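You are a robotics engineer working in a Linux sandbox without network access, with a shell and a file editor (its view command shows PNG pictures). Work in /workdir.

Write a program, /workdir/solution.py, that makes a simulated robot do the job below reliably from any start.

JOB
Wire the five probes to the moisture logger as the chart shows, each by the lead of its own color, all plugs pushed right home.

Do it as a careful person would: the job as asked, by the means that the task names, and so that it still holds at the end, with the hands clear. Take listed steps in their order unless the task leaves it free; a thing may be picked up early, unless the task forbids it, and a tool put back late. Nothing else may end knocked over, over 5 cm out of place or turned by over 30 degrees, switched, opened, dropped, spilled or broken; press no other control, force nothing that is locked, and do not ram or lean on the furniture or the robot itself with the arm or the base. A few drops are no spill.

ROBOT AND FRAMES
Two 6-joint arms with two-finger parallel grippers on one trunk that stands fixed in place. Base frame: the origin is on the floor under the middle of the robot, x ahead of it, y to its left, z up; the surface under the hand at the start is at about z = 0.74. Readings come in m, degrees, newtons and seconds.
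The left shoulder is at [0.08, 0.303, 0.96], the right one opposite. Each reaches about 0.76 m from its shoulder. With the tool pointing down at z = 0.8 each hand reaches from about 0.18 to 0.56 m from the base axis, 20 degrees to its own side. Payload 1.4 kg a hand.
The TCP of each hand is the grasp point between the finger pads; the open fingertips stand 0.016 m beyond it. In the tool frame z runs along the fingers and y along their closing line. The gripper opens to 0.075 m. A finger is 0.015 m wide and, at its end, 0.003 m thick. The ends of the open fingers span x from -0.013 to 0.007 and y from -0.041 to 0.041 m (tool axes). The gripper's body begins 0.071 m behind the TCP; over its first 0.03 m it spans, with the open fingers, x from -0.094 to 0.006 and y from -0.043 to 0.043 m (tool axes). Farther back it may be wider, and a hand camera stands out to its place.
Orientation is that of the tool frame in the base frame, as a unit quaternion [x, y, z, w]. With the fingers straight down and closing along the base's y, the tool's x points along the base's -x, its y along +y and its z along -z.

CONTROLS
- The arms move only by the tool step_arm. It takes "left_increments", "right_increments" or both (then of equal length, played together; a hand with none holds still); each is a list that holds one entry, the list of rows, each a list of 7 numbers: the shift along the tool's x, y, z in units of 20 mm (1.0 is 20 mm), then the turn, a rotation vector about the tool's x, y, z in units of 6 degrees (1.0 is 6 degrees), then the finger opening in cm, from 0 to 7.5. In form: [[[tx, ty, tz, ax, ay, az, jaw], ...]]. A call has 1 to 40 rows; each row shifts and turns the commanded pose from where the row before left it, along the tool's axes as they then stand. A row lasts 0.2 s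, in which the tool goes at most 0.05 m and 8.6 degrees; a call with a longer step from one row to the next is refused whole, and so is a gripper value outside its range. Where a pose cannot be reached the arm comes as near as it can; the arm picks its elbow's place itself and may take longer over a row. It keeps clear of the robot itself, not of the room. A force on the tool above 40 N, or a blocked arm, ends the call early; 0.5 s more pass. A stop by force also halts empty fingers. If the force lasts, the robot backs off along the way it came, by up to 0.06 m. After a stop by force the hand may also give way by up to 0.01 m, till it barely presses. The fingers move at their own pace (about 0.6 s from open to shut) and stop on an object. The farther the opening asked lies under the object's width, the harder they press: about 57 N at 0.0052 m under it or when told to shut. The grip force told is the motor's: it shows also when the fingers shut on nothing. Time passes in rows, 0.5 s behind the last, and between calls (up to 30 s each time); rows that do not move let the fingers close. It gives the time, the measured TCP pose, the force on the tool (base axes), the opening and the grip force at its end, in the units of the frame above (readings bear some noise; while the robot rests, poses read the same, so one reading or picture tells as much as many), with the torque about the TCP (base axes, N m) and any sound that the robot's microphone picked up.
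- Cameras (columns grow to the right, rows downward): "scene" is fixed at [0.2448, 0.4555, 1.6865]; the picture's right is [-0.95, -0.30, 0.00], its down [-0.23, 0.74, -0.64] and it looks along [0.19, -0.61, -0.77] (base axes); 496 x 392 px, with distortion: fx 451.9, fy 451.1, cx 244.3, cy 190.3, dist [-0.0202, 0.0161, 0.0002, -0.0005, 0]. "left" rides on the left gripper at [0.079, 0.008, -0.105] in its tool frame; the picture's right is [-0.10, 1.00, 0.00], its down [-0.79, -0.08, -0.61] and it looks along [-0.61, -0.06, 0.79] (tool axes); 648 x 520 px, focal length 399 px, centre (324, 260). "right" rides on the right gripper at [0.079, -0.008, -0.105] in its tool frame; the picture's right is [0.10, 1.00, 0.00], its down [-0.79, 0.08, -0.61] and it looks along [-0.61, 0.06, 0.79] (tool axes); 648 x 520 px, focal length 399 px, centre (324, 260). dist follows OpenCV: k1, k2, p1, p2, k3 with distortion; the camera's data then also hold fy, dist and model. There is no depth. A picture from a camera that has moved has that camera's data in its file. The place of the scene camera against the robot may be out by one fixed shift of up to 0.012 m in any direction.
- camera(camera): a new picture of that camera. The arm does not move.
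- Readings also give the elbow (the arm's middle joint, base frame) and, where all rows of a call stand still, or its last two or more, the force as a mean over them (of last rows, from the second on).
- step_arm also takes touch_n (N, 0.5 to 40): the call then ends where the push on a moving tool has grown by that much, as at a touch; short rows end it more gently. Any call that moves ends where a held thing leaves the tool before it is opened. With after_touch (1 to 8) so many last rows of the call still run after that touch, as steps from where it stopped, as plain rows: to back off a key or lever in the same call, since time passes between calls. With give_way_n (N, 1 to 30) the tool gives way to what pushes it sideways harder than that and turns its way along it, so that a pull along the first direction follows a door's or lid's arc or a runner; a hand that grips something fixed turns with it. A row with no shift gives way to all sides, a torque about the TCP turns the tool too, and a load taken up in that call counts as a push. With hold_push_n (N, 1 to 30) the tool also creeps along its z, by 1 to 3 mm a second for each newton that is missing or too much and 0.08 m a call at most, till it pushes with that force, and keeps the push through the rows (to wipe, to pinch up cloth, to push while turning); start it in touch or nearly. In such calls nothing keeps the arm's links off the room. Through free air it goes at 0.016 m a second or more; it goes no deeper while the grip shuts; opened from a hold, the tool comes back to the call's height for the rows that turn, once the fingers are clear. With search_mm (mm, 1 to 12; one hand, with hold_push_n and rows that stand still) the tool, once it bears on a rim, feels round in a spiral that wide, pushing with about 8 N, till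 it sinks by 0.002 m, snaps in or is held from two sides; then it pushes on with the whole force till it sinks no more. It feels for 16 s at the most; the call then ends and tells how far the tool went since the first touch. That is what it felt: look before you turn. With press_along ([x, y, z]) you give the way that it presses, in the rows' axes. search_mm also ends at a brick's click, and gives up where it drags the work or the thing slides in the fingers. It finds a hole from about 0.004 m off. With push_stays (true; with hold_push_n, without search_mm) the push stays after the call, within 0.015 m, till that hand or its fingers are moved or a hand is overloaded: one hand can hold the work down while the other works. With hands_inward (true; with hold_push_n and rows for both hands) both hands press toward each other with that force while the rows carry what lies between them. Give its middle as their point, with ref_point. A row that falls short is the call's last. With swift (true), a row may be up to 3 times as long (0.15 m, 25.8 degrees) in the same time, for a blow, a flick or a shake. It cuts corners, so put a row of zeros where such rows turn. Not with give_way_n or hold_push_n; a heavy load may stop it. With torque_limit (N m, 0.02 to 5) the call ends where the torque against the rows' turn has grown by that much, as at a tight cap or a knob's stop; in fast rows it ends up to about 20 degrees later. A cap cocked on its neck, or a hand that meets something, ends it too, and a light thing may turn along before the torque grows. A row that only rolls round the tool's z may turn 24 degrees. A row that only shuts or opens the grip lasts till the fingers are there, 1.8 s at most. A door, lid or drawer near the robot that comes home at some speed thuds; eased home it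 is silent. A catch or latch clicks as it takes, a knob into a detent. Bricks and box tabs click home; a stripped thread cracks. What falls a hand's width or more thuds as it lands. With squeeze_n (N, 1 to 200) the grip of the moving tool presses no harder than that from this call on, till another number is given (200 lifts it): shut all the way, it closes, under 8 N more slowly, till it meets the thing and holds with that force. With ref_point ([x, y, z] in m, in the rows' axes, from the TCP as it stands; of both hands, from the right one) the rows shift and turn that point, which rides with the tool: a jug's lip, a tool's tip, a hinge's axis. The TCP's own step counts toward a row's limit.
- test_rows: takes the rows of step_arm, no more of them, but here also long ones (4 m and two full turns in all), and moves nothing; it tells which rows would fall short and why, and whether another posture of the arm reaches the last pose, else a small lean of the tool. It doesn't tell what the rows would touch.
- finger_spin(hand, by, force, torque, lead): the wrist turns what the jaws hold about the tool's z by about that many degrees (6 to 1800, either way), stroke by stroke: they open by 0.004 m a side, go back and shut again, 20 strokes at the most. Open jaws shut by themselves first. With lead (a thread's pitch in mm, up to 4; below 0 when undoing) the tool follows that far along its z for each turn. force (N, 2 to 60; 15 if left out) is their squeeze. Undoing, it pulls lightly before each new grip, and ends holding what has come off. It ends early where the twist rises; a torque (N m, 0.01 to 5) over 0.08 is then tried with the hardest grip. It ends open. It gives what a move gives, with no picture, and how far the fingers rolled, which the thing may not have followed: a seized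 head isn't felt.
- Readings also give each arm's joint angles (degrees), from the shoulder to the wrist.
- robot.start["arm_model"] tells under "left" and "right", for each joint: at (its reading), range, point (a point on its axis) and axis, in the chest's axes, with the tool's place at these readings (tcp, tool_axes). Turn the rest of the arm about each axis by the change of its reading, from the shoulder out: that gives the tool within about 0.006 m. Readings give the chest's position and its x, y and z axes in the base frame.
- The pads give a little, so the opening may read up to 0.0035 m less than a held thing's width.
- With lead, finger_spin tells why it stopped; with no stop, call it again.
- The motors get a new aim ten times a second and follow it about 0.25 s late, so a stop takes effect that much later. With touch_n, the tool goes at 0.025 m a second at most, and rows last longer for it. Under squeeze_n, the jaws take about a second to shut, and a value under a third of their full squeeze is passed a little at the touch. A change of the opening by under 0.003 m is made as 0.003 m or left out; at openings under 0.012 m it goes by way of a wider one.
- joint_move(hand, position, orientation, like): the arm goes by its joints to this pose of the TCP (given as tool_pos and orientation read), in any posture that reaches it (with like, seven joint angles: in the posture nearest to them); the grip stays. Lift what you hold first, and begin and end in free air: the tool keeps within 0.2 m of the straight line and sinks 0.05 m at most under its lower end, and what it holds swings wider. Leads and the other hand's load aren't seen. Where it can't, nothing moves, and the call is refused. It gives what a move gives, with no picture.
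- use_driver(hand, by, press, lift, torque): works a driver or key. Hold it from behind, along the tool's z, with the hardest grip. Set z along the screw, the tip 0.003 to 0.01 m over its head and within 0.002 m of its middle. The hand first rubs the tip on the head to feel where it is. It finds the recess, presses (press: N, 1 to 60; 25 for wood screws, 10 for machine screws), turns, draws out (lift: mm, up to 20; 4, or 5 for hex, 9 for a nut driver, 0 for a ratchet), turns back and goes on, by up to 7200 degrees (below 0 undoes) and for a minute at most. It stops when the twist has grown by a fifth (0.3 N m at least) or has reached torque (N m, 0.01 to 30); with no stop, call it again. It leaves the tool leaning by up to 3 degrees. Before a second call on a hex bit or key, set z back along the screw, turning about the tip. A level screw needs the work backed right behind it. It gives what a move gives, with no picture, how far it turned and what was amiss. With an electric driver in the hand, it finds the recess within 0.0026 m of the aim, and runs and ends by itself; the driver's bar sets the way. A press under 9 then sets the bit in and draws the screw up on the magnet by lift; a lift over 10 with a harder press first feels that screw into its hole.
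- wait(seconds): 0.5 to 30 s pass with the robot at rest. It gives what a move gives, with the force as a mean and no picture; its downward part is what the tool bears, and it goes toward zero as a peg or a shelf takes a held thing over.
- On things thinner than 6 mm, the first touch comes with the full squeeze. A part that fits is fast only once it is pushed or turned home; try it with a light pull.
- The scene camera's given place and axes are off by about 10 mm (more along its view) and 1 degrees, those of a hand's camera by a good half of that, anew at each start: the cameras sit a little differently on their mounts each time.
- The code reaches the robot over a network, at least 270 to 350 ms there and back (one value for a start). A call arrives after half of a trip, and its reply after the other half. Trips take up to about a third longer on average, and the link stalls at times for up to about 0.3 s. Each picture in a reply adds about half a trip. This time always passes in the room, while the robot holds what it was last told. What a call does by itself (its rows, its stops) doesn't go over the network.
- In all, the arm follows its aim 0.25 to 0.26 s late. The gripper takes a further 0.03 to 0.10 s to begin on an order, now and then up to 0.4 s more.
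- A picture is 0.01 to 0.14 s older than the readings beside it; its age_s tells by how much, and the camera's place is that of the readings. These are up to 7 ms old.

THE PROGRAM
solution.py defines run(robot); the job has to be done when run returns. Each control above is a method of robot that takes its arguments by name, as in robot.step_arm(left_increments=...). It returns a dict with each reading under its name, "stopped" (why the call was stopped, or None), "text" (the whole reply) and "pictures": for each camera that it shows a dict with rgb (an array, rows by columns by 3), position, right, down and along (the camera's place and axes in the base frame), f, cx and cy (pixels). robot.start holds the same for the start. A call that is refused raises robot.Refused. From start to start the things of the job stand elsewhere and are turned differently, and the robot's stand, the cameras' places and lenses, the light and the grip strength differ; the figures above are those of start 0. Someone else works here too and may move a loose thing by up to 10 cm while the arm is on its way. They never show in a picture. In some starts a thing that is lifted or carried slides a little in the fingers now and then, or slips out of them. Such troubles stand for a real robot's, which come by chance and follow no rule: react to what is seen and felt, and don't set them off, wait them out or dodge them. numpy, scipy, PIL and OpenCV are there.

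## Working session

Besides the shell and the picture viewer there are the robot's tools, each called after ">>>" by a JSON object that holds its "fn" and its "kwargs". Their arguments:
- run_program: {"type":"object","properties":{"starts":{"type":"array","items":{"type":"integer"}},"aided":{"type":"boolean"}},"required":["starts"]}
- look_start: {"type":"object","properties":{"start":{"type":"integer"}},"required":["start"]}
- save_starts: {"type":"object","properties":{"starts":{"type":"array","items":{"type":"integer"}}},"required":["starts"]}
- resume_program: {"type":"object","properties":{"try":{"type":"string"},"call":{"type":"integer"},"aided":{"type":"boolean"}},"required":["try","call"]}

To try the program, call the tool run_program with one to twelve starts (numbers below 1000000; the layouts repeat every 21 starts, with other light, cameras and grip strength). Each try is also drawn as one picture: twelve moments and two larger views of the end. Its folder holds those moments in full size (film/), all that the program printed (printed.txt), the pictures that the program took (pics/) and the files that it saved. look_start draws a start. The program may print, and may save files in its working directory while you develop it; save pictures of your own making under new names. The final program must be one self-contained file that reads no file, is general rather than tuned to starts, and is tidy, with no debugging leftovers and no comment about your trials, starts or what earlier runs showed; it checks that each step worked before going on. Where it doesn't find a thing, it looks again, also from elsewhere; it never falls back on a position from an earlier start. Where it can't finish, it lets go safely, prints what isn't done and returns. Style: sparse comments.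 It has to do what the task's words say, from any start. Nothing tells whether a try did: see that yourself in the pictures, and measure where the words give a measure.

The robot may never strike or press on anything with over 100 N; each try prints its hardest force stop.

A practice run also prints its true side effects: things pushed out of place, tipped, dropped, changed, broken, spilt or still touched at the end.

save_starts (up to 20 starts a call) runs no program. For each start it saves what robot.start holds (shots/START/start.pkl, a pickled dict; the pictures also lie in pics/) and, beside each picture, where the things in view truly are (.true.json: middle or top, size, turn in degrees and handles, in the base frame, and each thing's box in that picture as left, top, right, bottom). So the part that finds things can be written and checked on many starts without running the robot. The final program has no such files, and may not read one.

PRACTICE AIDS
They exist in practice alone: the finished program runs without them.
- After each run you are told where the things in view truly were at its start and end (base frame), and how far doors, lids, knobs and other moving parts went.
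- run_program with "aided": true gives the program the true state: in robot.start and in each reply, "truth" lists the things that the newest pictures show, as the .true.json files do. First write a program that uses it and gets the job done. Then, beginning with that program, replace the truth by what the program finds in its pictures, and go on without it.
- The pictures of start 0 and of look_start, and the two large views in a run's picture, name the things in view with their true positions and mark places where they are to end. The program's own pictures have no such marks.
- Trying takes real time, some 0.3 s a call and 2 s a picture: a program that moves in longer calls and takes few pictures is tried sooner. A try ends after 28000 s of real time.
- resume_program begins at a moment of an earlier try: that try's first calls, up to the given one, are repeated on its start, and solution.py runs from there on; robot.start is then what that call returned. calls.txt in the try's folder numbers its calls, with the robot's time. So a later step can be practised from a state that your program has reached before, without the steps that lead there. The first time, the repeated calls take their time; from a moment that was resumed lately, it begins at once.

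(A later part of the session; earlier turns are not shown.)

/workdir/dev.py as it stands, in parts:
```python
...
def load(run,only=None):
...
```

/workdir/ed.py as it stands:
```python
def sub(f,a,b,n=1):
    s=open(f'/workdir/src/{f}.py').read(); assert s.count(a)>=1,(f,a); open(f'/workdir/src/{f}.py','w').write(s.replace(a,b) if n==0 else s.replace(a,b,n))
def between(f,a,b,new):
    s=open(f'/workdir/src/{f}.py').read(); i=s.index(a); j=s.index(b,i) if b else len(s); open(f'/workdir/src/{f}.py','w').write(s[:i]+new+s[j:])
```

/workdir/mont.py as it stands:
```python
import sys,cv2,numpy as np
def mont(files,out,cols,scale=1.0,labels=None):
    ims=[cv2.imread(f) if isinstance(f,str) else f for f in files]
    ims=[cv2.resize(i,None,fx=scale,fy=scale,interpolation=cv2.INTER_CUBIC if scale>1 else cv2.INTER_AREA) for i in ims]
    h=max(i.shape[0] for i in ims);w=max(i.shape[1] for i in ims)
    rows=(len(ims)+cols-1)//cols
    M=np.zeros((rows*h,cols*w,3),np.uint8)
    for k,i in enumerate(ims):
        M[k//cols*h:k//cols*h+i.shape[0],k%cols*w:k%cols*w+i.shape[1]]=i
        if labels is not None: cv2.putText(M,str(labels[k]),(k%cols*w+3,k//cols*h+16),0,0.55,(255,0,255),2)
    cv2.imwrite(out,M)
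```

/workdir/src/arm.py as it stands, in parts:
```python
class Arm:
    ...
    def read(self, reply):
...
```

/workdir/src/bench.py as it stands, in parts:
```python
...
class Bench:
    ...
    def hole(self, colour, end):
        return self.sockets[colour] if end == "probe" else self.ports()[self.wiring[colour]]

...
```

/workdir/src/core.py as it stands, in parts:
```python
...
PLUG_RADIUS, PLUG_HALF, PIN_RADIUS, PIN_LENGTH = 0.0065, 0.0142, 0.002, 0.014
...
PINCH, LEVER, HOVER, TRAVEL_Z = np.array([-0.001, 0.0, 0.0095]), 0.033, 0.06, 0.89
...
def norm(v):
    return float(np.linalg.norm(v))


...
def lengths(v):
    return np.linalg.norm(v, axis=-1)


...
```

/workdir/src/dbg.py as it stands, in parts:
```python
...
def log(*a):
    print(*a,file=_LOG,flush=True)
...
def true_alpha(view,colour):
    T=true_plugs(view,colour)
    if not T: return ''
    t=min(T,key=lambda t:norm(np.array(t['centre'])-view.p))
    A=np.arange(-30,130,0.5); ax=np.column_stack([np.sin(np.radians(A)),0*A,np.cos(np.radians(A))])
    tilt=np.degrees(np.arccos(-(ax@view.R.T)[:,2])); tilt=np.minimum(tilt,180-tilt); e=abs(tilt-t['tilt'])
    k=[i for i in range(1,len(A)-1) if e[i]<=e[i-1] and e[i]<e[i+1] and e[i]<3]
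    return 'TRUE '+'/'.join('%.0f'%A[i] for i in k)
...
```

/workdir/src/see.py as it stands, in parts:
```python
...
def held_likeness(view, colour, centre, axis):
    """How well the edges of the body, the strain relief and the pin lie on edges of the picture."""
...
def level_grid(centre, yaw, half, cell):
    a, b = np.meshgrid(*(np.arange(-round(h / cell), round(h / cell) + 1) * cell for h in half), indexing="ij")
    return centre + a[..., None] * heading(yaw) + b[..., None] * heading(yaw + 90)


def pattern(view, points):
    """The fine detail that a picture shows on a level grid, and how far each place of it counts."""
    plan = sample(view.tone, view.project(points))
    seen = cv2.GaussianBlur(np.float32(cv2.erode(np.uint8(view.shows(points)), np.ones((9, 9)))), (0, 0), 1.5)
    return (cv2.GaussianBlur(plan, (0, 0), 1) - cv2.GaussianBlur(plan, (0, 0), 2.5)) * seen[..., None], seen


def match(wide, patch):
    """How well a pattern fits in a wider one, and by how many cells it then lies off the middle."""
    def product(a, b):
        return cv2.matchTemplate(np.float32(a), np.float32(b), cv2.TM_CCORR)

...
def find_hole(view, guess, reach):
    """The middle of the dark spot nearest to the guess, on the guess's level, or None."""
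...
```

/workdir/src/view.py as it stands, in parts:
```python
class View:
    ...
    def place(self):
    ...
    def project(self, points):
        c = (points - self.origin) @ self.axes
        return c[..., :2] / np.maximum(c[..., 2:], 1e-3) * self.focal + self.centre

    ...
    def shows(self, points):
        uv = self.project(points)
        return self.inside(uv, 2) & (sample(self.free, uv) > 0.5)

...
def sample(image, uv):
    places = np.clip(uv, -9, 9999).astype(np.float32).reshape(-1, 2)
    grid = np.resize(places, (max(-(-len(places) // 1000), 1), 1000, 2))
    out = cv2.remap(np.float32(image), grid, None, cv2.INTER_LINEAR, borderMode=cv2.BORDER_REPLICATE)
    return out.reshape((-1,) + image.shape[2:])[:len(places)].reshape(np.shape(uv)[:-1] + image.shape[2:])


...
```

View /workdir/v/a.png

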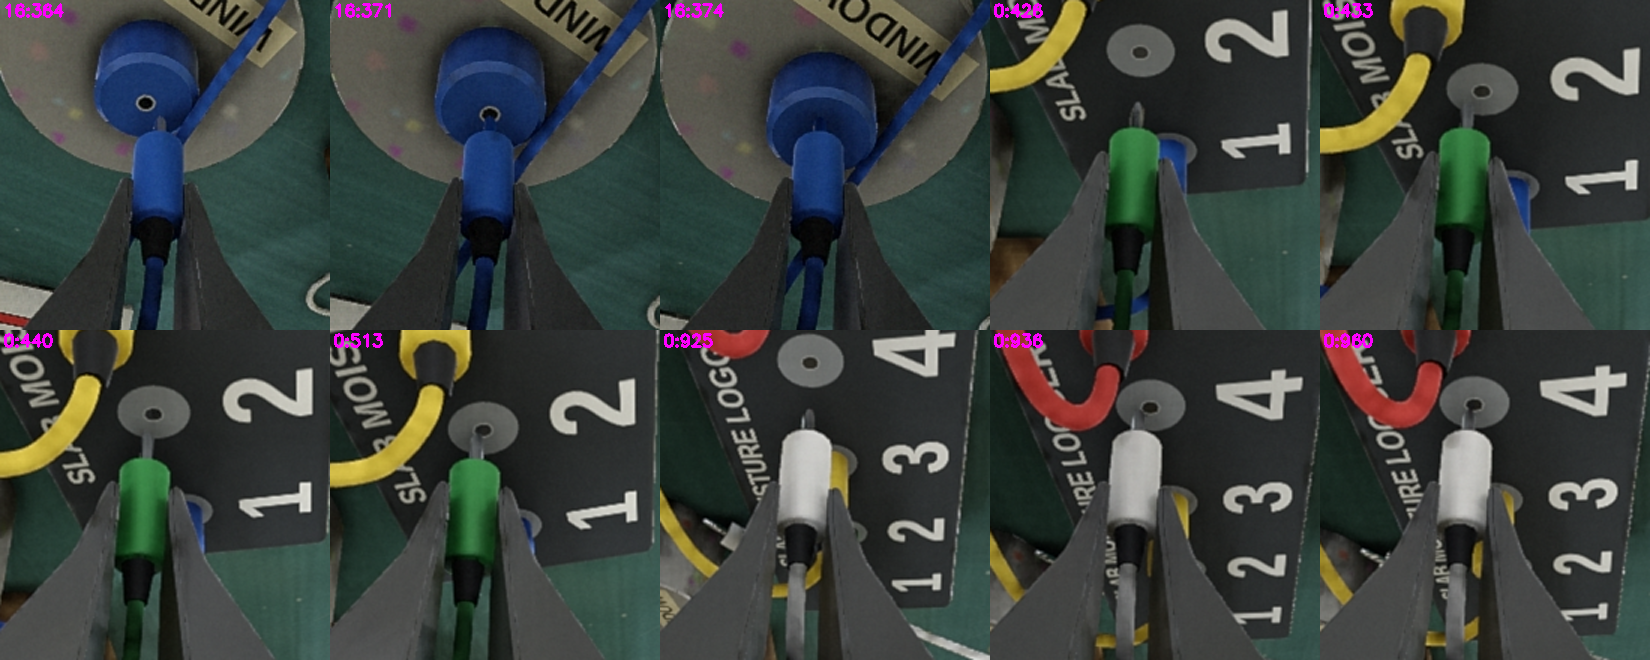

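```bash
cd /workdir && cat > t22.py <<'E'
from dev import *
import re
def pattern2(view, points, window=None):
    plan = sample(view.tone, view.project(points))
    seen = np.uint8(view.shows(points))
    seen = cv2.erode(seen, np.ones((7, 7)))
    if window is not None: seen = seen*window
    seen = cv2.GaussianBlur(np.float32(seen), (0, 0), 1.5)
    d=cv2.GaussianBlur(plan, (0, 0), 1) - cv2.GaussianBlur(plan, (0, 0), 2.5)
    return d/np.hypot(lengths(d),0.08)[...,None]*seen[..., None], seen
rows=[]
for run in sorted(glob.glob('runs/019_*')+glob.glob('runs/018_*')):
    seqs=[]; cur=None
    for l in open(run+'/log.txt'):
        t=l.split()
        if t and t[0]=='plan': key=(t[1],t[2])
        if t and t[0]=='hole' and 'None' not in l: cur=[key,int(t[1]),[]]; seqs.append(cur)
        if t and t[0]=='offset' and cur: cur[2].append(int(t[1]))
    job,V=load(run,{n for s in seqs for n in [s[1]]+s[2]}); V={v.n:v for v in V}
    for key,n,ns in seqs:
        h=find_hole(V[n],job.bench.hole(*key),0.015)
        if h is None: print(run,key,'no hole'); continue
        g=level_grid(h,0,(0.018,0.018),0.0003); G=level_grid(h,0,(0.028,0.028),0.0003)
        p1=pattern(V[n],g); p2=pattern2(V[n],g,lengths(g-h)<(0.0115 if key[1]=='port' else 0.0155))
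        for k in ns:
            s1,d1=match(pattern(V[k],G),p1); s2,d2=match(pattern2(V[k],G),p2)
            f=find_hole(V[k],h+0.0003*np.r_[d2,0],0.008)
            rows.append((run[5:],key,k,s1,s2,norm(d1-d2)*0.3,np.nan if f is None else norm(f-h-0.0003*np.r_[d1,0])*1000,np.nan if f is None else norm(f-h-0.0003*np.r_[d2,0])*1000))
A=np.array([r[3:] for r in rows]); np.set_printoptions(precision=2)
print(len(A),'scores',np.percentile(A[:,0],[1,10,50]),np.percentile(A[:,1],[1,10,50]),'hole found',np.mean(~np.isnan(A[:,3])),'err1',np.nanpercentile(A[:,3],[50,90,97]),'err2',np.nanpercentile(A[:,4],[50,90,97]))
for r in rows:
    if r[4]<0.5 or r[7]>0.8 or (r[5]>1 and np.isnan(r[7])): print(r[:3],np.round(r[3:],2))
E
time python3 t22.py
```

```text
204 scores [0.26 0.36 0.71] [0.31 0.57 0.88] hole found 0.0784313725490196 err1 [5.89 6.62 6.71] err2 [0.3  0.36 0.39]
('019_start0', ('green', 'port'), 481) [0.39 0.93 4.77  nan  nan]
('019_start0', ('green', 'port'), 488) [0.38 0.92 5.12  nan  nan]
('019_start0', ('green', 'port'), 495) [0.37 0.91 5.16  nan  nan]
('019_start0', ('green', 'port'), 498) [0.38 0.86 5.45  nan  nan]
('019_start0', ('green', 'port'), 500) [0.37 0.91 5.34  nan  nan]
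('019_start0', ('green', 'port'), 516) [0.44 0.89 7.6   nan  nan]
('019_start0', ('white', 'port'), 1082) [ 0.37  0.68 10.15   nan   nan]
('019_start15', ('blue', 'probe'), 298) [0.34 0.45 0.05  nan  nan]
('019_start15', ('blue', 'probe'), 301) [0.26 0.27 0.18  nan  nan]
('019_start15', ('blue', 'probe'), 303) [0.31 0.4  0.06  nan  nan]
('019_start15', ('blue', 'probe'), 308) [0.31 0.43 0.04  nan  nan]
('019_start15', ('blue', 'probe'), 311) [0.34 0.48 0.19  nan  nan]
('019_start15', ('green', 'probe'), 438) [0.43 0.43 0.24  nan  nan]
('019_start15', ('green', 'probe'), 441) [0.3  0.31 0.19  nan  nan]
('019_start15', ('red', 'probe'), 716) [0.28 0.32 1.05  nan  nan]
('019_start16', ('yellow', 'probe'), 252) [0.46 0.46 0.17  nan  nan]
('019_start16', ('blue', 'probe'), 371) [0.3  0.41 0.47  nan  nan]
('019_start16', ('blue', 'probe'), 374) [0.33 0.38 0.77  nan  nan]
('019_start3', ('blue', 'probe'), 326) [0.52 0.49 0.16  nan  nan]
('019_start3', ('blue', 'probe'), 329) [0.4  0.37 1.78  nan  nan]
('019_start3', ('green', 'probe'), 499) [0.27 0.33 0.5   nan  nan]
('019_start3', ('green', 'probe'), 507) [0.23 0.3  0.88  nan  nan]
('019_start3', ('green', 'probe'), 509) [0.31 0.35 0.19  nan  nan]
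('019_start3', ('green', 'probe'), 511) [0.26 0.31 0.84  nan  nan]
('019_start3', ('green', 'probe'), 517) [0.29 0.35 0.75  nan  nan]
('019_start3', ('green', 'probe'), 520) [0.29 0.36 0.16  nan  nan]
real	0m12.491s
user	0m11.318s
sys	0m0.999s
```

```bash
cd /workdir && cat >> t22.py <<'E'
E
sed -e 's/^def pattern2.*/def pattern2(view, points, window=None):/' t22.py > t23.py && python3 - <<'E'
s=open('/workdir/t23.py').read()
s=s.replace("from dev import *","""from dev import *
src=open('src/view.py').read().replace("((PIN_RADIUS, (0, PIN_LENGTH)), (PLUG_RADIUS, (PIN_LENGTH, 0.06)))","((PLUG_RADIUS, (PIN_LENGTH, 0.06)),)")
ns_={**globals()}; exec(src,ns_); place2=ns_['View'].place""")
s=s.replace("s1,d1=match(pattern(V[k],G),p1); s2,d2=match(pattern2(V[k],G),p2)","V[k].place(); s1,d1=match(pattern2(V[k],G),p2); place2(V[k]); s2,d2=match(pattern2(V[k],G),p2)")
s=s.replace("if r[4]<0.5 or r[7]>0.8 or (r[5]>1 and np.isnan(r[7]))","if r[4]<0.5 or r[7]>0.8 or r[5]>0.6")
open('/workdir/t23.py','w').write(s)
E
python3 t23.py
```

```text
204 scores [0.31 0.57 0.88] [0.25 0.54 0.83] hole found 0.6568627450980392 err1 [0.23 0.42 0.72] err2 [0.23 0.42 0.74]
('019_start0', ('yellow', 'port'), 139) [0.93 0.88 0.01 1.   1.  ]
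('019_start0', ('yellow', 'port'), 154) [0.93 0.89 0.01 0.87 0.89]
('019_start15', ('blue', 'probe'), 298) [0.45 0.48 0.09 0.25 0.17]
('019_start15', ('blue', 'probe'), 301) [0.27 0.31 0.16  nan  nan]
('019_start15', ('blue', 'probe'), 303) [0.4  0.41 0.03  nan  nan]
('019_start15', ('blue', 'probe'), 308) [0.43 0.46 0.15 0.26 0.22]
('019_start15', ('blue', 'probe'), 311) [0.48 0.49 0.09  nan  nan]
('019_start15', ('green', 'probe'), 438) [0.43 0.47 0.03  nan  nan]
('019_start15', ('green', 'probe'), 441) [0.31 0.34 0.07  nan  nan]
('019_start15', ('red', 'probe'), 716) [0.32 0.39 0.47  nan  nan]
('019_start16', ('yellow', 'probe'), 240) [0.53 0.46 0.03  nan  nan]
('019_start16', ('yellow', 'probe'), 252) [0.46 0.4  0.15  nan  nan]
('019_start16', ('blue', 'probe'), 374) [0.38 0.36 0.01  nan  nan]
('019_start3', ('blue', 'probe'), 326) [0.49 0.47 0.17  nan  nan]
('019_start3', ('blue', 'probe'), 329) [0.37 0.3  1.89  nan  nan]
('019_start3', ('green', 'probe'), 499) [0.33 0.33 0.12  nan  nan]
('019_start3', ('green', 'probe'), 507) [0.3  0.24 0.28  nan  nan]
('019_start3', ('green', 'probe'), 509) [0.35 0.26 0.23  nan  nan]
('019_start3', ('green', 'probe'), 511) [0.31 0.25 0.15  nan  nan]
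('019_start3', ('green', 'probe'), 517) [0.35 0.25 0.15  nan  nan]
('019_start3', ('green', 'probe'), 520) [0.36 0.33 0.25  nan  nan]
```

```bash
cd /workdir && mkdir -p old/src_019 && cp src/*.py old/src_019/ && python3 - <<'E'
from ed import sub, between
between('see','def held_likeness','def angle_of','''def held_likeness(view, colour, centre, axis):
    """How well the edges of the body, the strain relief and the pin lie on edges of the picture."""
    across = np.cross(axis, centre - view.origin)
    across /= lengths(across)[:, None]
    near = np.cross(axis, across)
    tail_first = np.sum(axis * (centre - view.origin), axis=1) > 0

    def drop(image, inner, outer, angles):
        marks = [(a, r * np.cos(t), r * np.sin(t)) for a, r in (inner, outer) for t in np.radians(angles)]
        values = sample(image, view.project(centre[:, None] + np.array(marks) / 1000 @ np.stack([axis, near, across], axis=1)))
        return values[:, :len(angles)] - values[:, len(angles):]

    def fit(edges):
        return sum(weight * np.tanh(drop(*edge) / scale).mean(axis=1) for *edge, scale, weight in edges)

    tint, light = np.clip(view.tint(colour), 0, 1), np.log(np.exp(view.bright) - 5)
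    arc, wide = np.arange(-50, 51, 20), np.arange(-90, 91, 30)
    from_behind = [(tint, (13.5, 6.5), (14.9, 6.5), arc, 0.4, 3), (light, (-13.8, 4.5), (-14.8, 3.6), arc, 0.7, 2),
                   (light, (-24.2, 2.3), (-22.8, 2.6), wide, 0.7, 1.5)]
    from_ahead = [(tint, (13.5, 6.5), (14.9, 6.5), 180 + arc, 0.4, 3), (tint, (-13.5, 6.5), (-14.9, 6.5), arc, 0.4, 2),
                  (light, (-24.2, 2.3), (-22.8, 2.6), wide, 0.7, 1.5)]
    sides = [(tint, (a, 6), (a, 7), (-90, 90), 0.4, 0.7) for a in (-8, 0, 6, 12)]
    sides += [(light, (a, r + 0.5), (a, r - 0.5), (-90, 90), 0.7, 0.5) for a, r in ((-19, 3.3), (-22.5, 2.8))]
    pin = np.hstack([drop(view.tone, *edge) for edge in (((28, 0), (29.4, 0), (0,)), ((27.2, 1), (28.3, 1.8), (-90, 90)),
                                                         ((25, 1.5), (25, 2.5), (-90, 90)))])
    return np.where(tail_first, fit(from_behind), fit(from_ahead)) + fit(sides) + 1.5 * np.tanh(lengths(pin) / 0.4).mean(axis=1)


def find_held(view, colour, least=-10, most=120):
    """The tip and the axis, in the tool's axes, of a plug held between these angles to the fingers, or None."""
    def plugs(x):
        axis = np.column_stack([np.sin(x[:, 0]), 0 * x[:, 0], np.cos(x[:, 0])])
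        return PINCH + x[:, 1:2] * axis + x[:, 2:] * [0, 1, 0], axis

    def best(*ranges):
        x = np.array(list(itertools.product(*ranges)))
        centre, axis = plugs(x)
        score = held_likeness(view, colour, view.p + centre @ view.R.T, axis @ view.R.T)
        return x[score > score.max() - 0.02].mean(axis=0), score.max()

    angles, shifts = np.radians(np.arange(least, most + 1)), np.arange(-0.009, 0.013, 0.0003)
    x, _ = best(angles[::3], shifts[::2], [-0.0006, 0.0006])
    x, _ = best(x[:1], x[1:2], np.linspace(-0.0015, 0.0015, 21))
    x, score = best(angles, shifts, x[2:])
    (centre,), (axis,) = plugs(x[None])
    log('  held', view.n, colour, 'alpha', np.degrees(x[0]).round(1), x[1:3] * 1000, 'score', np.round(score, 1), true_alpha(view, colour))
    return (centre + (PLUG_HALF + PIN_LENGTH) * axis, axis) if score > 7 else None


''')
E
cat > t24.py <<'E'
from dev import *
import re
out=[]
def log(*a): out.append(a)
for run in sorted(glob.glob('runs/019_*')):
    want={}; n=0; colour=None; state=''
    for l in open(run+'/log.txt'):
        t=l.split()
        if not t: continue
        if t[0].startswith('#') and t[1]=='pic': n=int(t[0][1:])
        if t[0]=='plan': colour=t[1]
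        if t[0]=='stage': state='contact'
        if t[0] in('held','not'): want[n]=(colour,state); state='free'
    job,V=load(run,set(want))
    for v in V:
        t0=time.time(); find_held(v,want[v.n][0]); a=out[-1]; T=[float(x) for x in re.findall(r'-?\d+',a[-1])]
        e=min([abs(a[4]-x) for x in T]+[99])
        if e>4 or a[7]<8: print(run[9:],v.n,want[v.n],a[4],a[5],a[7],a[-1])
print(len(out),time.time()-t0)
E
python3 t24.py
```

```text
  held 70 yellow alpha 67.0 [8.1 0.5] score 10.3 TRUE 75Traceback (most recent call last):
  File "/workdir/t24.py", line 16, in <module>
    t0=time.time(); find_held(v,want[v.n][0]); a=out[-1]; T=[float(x) for x in re.findall(r'-?\d+',a[-1])]
                                                 ~~~^^^^
IndexError: list index out of range
```

```bash
cd /workdir && sed -i 's/^def log(\*a): out.append(a)/import dev\ndev.log=lambda *a: out.append(a)/' t24.py && python3 t24.py
```

```text
start0 70 ('yellow', '') 67.0 [8.1 0.5] 10.3 TRUE 75
start0 75 ('yellow', 'contact') 51.0 [8.1 0.5] 9.8 TRUE -14/46
start0 77 ('yellow', 'contact') 60.0 [8.4 0.5] 9.7 TRUE -7/39
start0 192 ('yellow', 'free') 91.0 [10.2  0.5] 9.2 TRUE 
start0 198 ('yellow', 'contact') 51.0 [9.  0.3] 9.0 TRUE -8/46
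start0 200 ('yellow', 'contact') 43.0 [8.7 0.4] 9.5 TRUE -3/37
start0 248 ('yellow', 'contact') 50.5 [4.1 0.7] 9.4 TRUE -8/44
start0 305 ('blue', 'free') 70.0 [2.7 0.3] 9.0 TRUE 75
start0 410 ('green', 'free') 89.0 [0.9 0.2] 7.7 TRUE 90
start0 414 ('green', 'contact') 49.5 [-0.   0.4] 10.3 TRUE -16/60
start0 416 ('green', 'contact') 38.0 [-0.   0.4] 10.2 TRUE -8/46
start0 907 ('white', 'free') 77.0 [9.6 0.4] 8.5 TRUE 82
start0 911 ('white', 'contact') 16.0 [ 5.7 -1.1] 2.7 TRUE -5/41
start0 913 ('white', 'contact') 43.5 [0.9 0.8] 4.0 TRUE 2/30
start0 919 ('white', 'contact') 112.0 [-3.   0.7] 2.6 TRUE 18
start0 1064 ('white', 'free') 38.5 [1.5 0.7] 6.0 TRUE 57/107
start0 1068 ('white', 'contact') -10.0 [-7.5  0.5] 3.9 TRUE 13/23
start15 92 ('yellow', '') 69.5 [ 4.3 -0.1] 9.4 TRUE 75
start15 150 ('yellow', 'contact') 59.0 [7.5 0.4] 9.4 TRUE -2/38
start15 202 ('blue', 'free') 64.8 [ 7.1 -0.1] 9.4 TRUE 75
start15 210 ('blue', 'contact') 23.5 [5.1 0.3] 8.1 TRUE 0/28
start15 253 ('blue', 'free') 66.5 [ 1.2 -0.8] 7.4 TRUE 66/114
start15 257 ('blue', 'contact') 75.0 [ 1.2 -0.8] 7.5 TRUE -8/52
start15 259 ('blue', 'contact') 71.0 [ 1.8 -0.7] 7.4 TRUE -6/46
start15 263 ('blue', 'contact') 40.5 [ 0.6 -0.7] 8.5 TRUE -7/35
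start15 265 ('blue', 'contact') 37.5 [-0.  -0.4] 8.9 TRUE -8/30
start15 271 ('blue', 'contact') 40.0 [ 0.2 -0.6] 9.0 TRUE -10/28
start15 273 ('blue', 'contact') 39.5 [ 0.3 -0.6] 8.8 TRUE -3/29
start15 275 ('blue', 'contact') 37.5 [-0.  -0.4] 9.0 TRUE 4/28
start15 277 ('blue', 'contact') 26.0 [-0.6 -0.4] 8.9 TRUE 16/20
start15 334 ('green', 'free') 72.5 [1.3 0.2] 7.3 TRUE 80
start15 343 ('green', 'contact') 29.0 [-0.6  0.3] 7.9 TRUE 3/29
start15 345 ('green', 'contact') 20.0 [-1.5  0.1] 6.8 TRUE 10/20
start15 413 ('green', 'free') 65.5 [ 9.6 -0.1] 9.9 TRUE 75
start15 419 ('green', 'contact') 35.0 [ 8.7 -0.1] 7.4 TRUE -6/40
start15 421 ('green', 'contact') 35.5 [8.7 0.2] 7.8 TRUE -4/36
start15 423 ('green', 'contact') 30.0 [8.1 0.3] 7.5 TRUE 4/30
start15 425 ('green', 'contact') 26.0 [7.8 0.3] 7.5 TRUE 4/28
start15 486 ('red', 'free') 40.0 [ 8.7 -0.3] 5.4 TRUE 104
start15 491 ('red', 'contact') 23.5 [-8.1 -0.5] 2.6 TRUE 114/118
start15 495 ('red', 'free') 42.5 [ 0.9 -0.7] 2.0 TRUE 114/118
start15 566 ('red', 'free') 97.5 [-9.  -0.6] 3.8 TRUE 102/104
start15 570 ('red', 'contact') 98.0 [-9.   0.1] 2.7 TRUE 102/128
start15 574 ('red', 'free') 100.0 [-9.  -0.3] 4.6 TRUE 102/128
start15 601 ('red', 'free') 69.0 [5.4 0. ] 8.3 TRUE 75
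start15 687 ('red', 'free') 69.0 [ 6.3 -0.2] 8.6 TRUE 74
start15 693 ('red', 'contact') 38.5 [5.1 0.2] 7.9 TRUE -12/42
start15 695 ('red', 'contact') 19.0 [2.4 0.5] 7.5 TRUE -5/35
start16 68 ('yellow', '') 68.5 [6.3 0.2] 9.5 TRUE 75
start16 73 ('yellow', 'contact') 55.0 [6.3 0. ] 8.1 TRUE -9/41
start16 75 ('yellow', 'contact') 41.0 [5.4 0.1] 9.3 TRUE -1/31
start16 77 ('yellow', 'contact') 25.0 [4.8 0. ] 9.7 TRUE 9/19
start16 136 ('yellow', 'free') 77.5 [2.4 0. ] 9.0 TRUE 82
start16 140 ('yellow', 'contact') 51.5 [ 1.8 -0.1] 9.9 TRUE -24/64
start16 142 ('yellow', 'contact') 49.5 [1.8 0. ] 10.2 TRUE -19/57
start16 144 ('yellow', 'contact') 40.0 [ 1.3 -0.3] 9.2 TRUE -14/48
start16 147 ('yellow', 'contact') 34.5 [-7.8  0.8] 2.2 TRUE 10
start16 151 ('yellow', 'free') 40.5 [ 4.5 -0.8] 2.9 TRUE 101
start16 209 ('yellow', 'free') 63.5 [ 5.1 -0.1] 10.1 TRUE 72/78
start16 217 ('yellow', 'contact') 43.7 [4.6 0.2] 9.4 TRUE -7/39
start16 277 ('blue', 'contact') 48.5 [1.8 0. ] 9.9 TRUE -18/56
start16 338 ('blue', 'free') 72.0 [10.2  0. ] 8.6 TRUE 66/98
start16 342 ('blue', 'contact') 42.0 [9.  0.2] 6.2 TRUE -1/39
start16 344 ('blue', 'contact') 34.5 [8.7 0.4] 6.2 TRUE 6/30
start16 350 ('blue', 'contact') 33.0 [9.  0.2] 5.3 TRUE 16/22
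start16 352 ('blue', 'contact') 39.0 [10.2  0.4] 5.5 TRUE 14/22
start16 358 ('blue', 'contact') 5.0 [4.8 0.8] 3.8 TRUE 8/30
start3 88 ('yellow', '') 68.5 [ 4.  -0.1] 8.9 TRUE 75
start3 92 ('yellow', 'contact') 45.5 [ 3.1 -0.3] 9.7 TRUE -8/38
start3 160 ('yellow', 'free') 69.5 [ 5.4 -0.3] 9.1 TRUE 74
start3 166 ('yellow', 'contact') 48.0 [ 5.4 -0.4] 9.5 TRUE -10/40
start3 293 ('blue', 'free') 85.0 [ 3.6 -0.3] 8.4 TRUE 90
start3 297 ('blue', 'contact') 66.5 [ 3.6 -0.3] 7.8 TRUE -28/74
start3 299 ('blue', 'contact') 54.0 [ 3.3 -0.4] 8.6 TRUE -24/64
start3 303 ('blue', 'contact') 41.5 [ 3.  -0.3] 8.7 TRUE -12/36
start3 305 ('blue', 'contact') 25.0 [ 1.5 -0.6] 7.8 TRUE -8/26
start3 348 ('green', 'free') 92.5 [ 7.5 -0.6] 7.1 TRUE 90
start3 352 ('green', 'contact') 38.0 [ 6.9 -1. ] 6.6 TRUE 0/40
start3 354 ('green', 'contact') 20.5 [ 5.4 -0.4] 5.3 TRUE 8/28
start3 361 ('green', 'contact') 16.0 [12.   0.8] 3.3 TRUE 107/129
start3 365 ('green', 'free') 59.8 [3.4 0.6] 1.7 TRUE 107/129
start3 429 ('green', 'free') 74.5 [0.9 0.5] 7.7 TRUE 70/110
start3 433 ('green', 'contact') 27.0 [-1.8 -0.6] 6.1 TRUE -8/52
start3 435 ('green', 'contact') 69.5 [2.7 0.5] 6.4 TRUE -6/44
start3 437 ('green', 'contact') 44.5 [1.5 0.3] 7.7 TRUE -4/36
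start3 439 ('green', 'contact') 33.5 [0.6 0.2] 8.1 TRUE -0/26
start3 441 ('green', 'contact') 13.0 [-2.4 -0.4] 7.8 TRUE 8/10
start3 476 ('green', 'free') 75.7 [2.2 0.5] 8.0 TRUE 84/126
start3 480 ('green', 'contact') 68.5 [2.4 0.2] 9.3 TRUE 15/55
start3 553 ('red', 'free') 60.0 [7.5 0. ] 8.8 TRUE 68/70
start3 557 ('red', 'contact') 20.0 [ 5.7 -0.6] 6.8 TRUE -10/34
179 0.07574462890625
```

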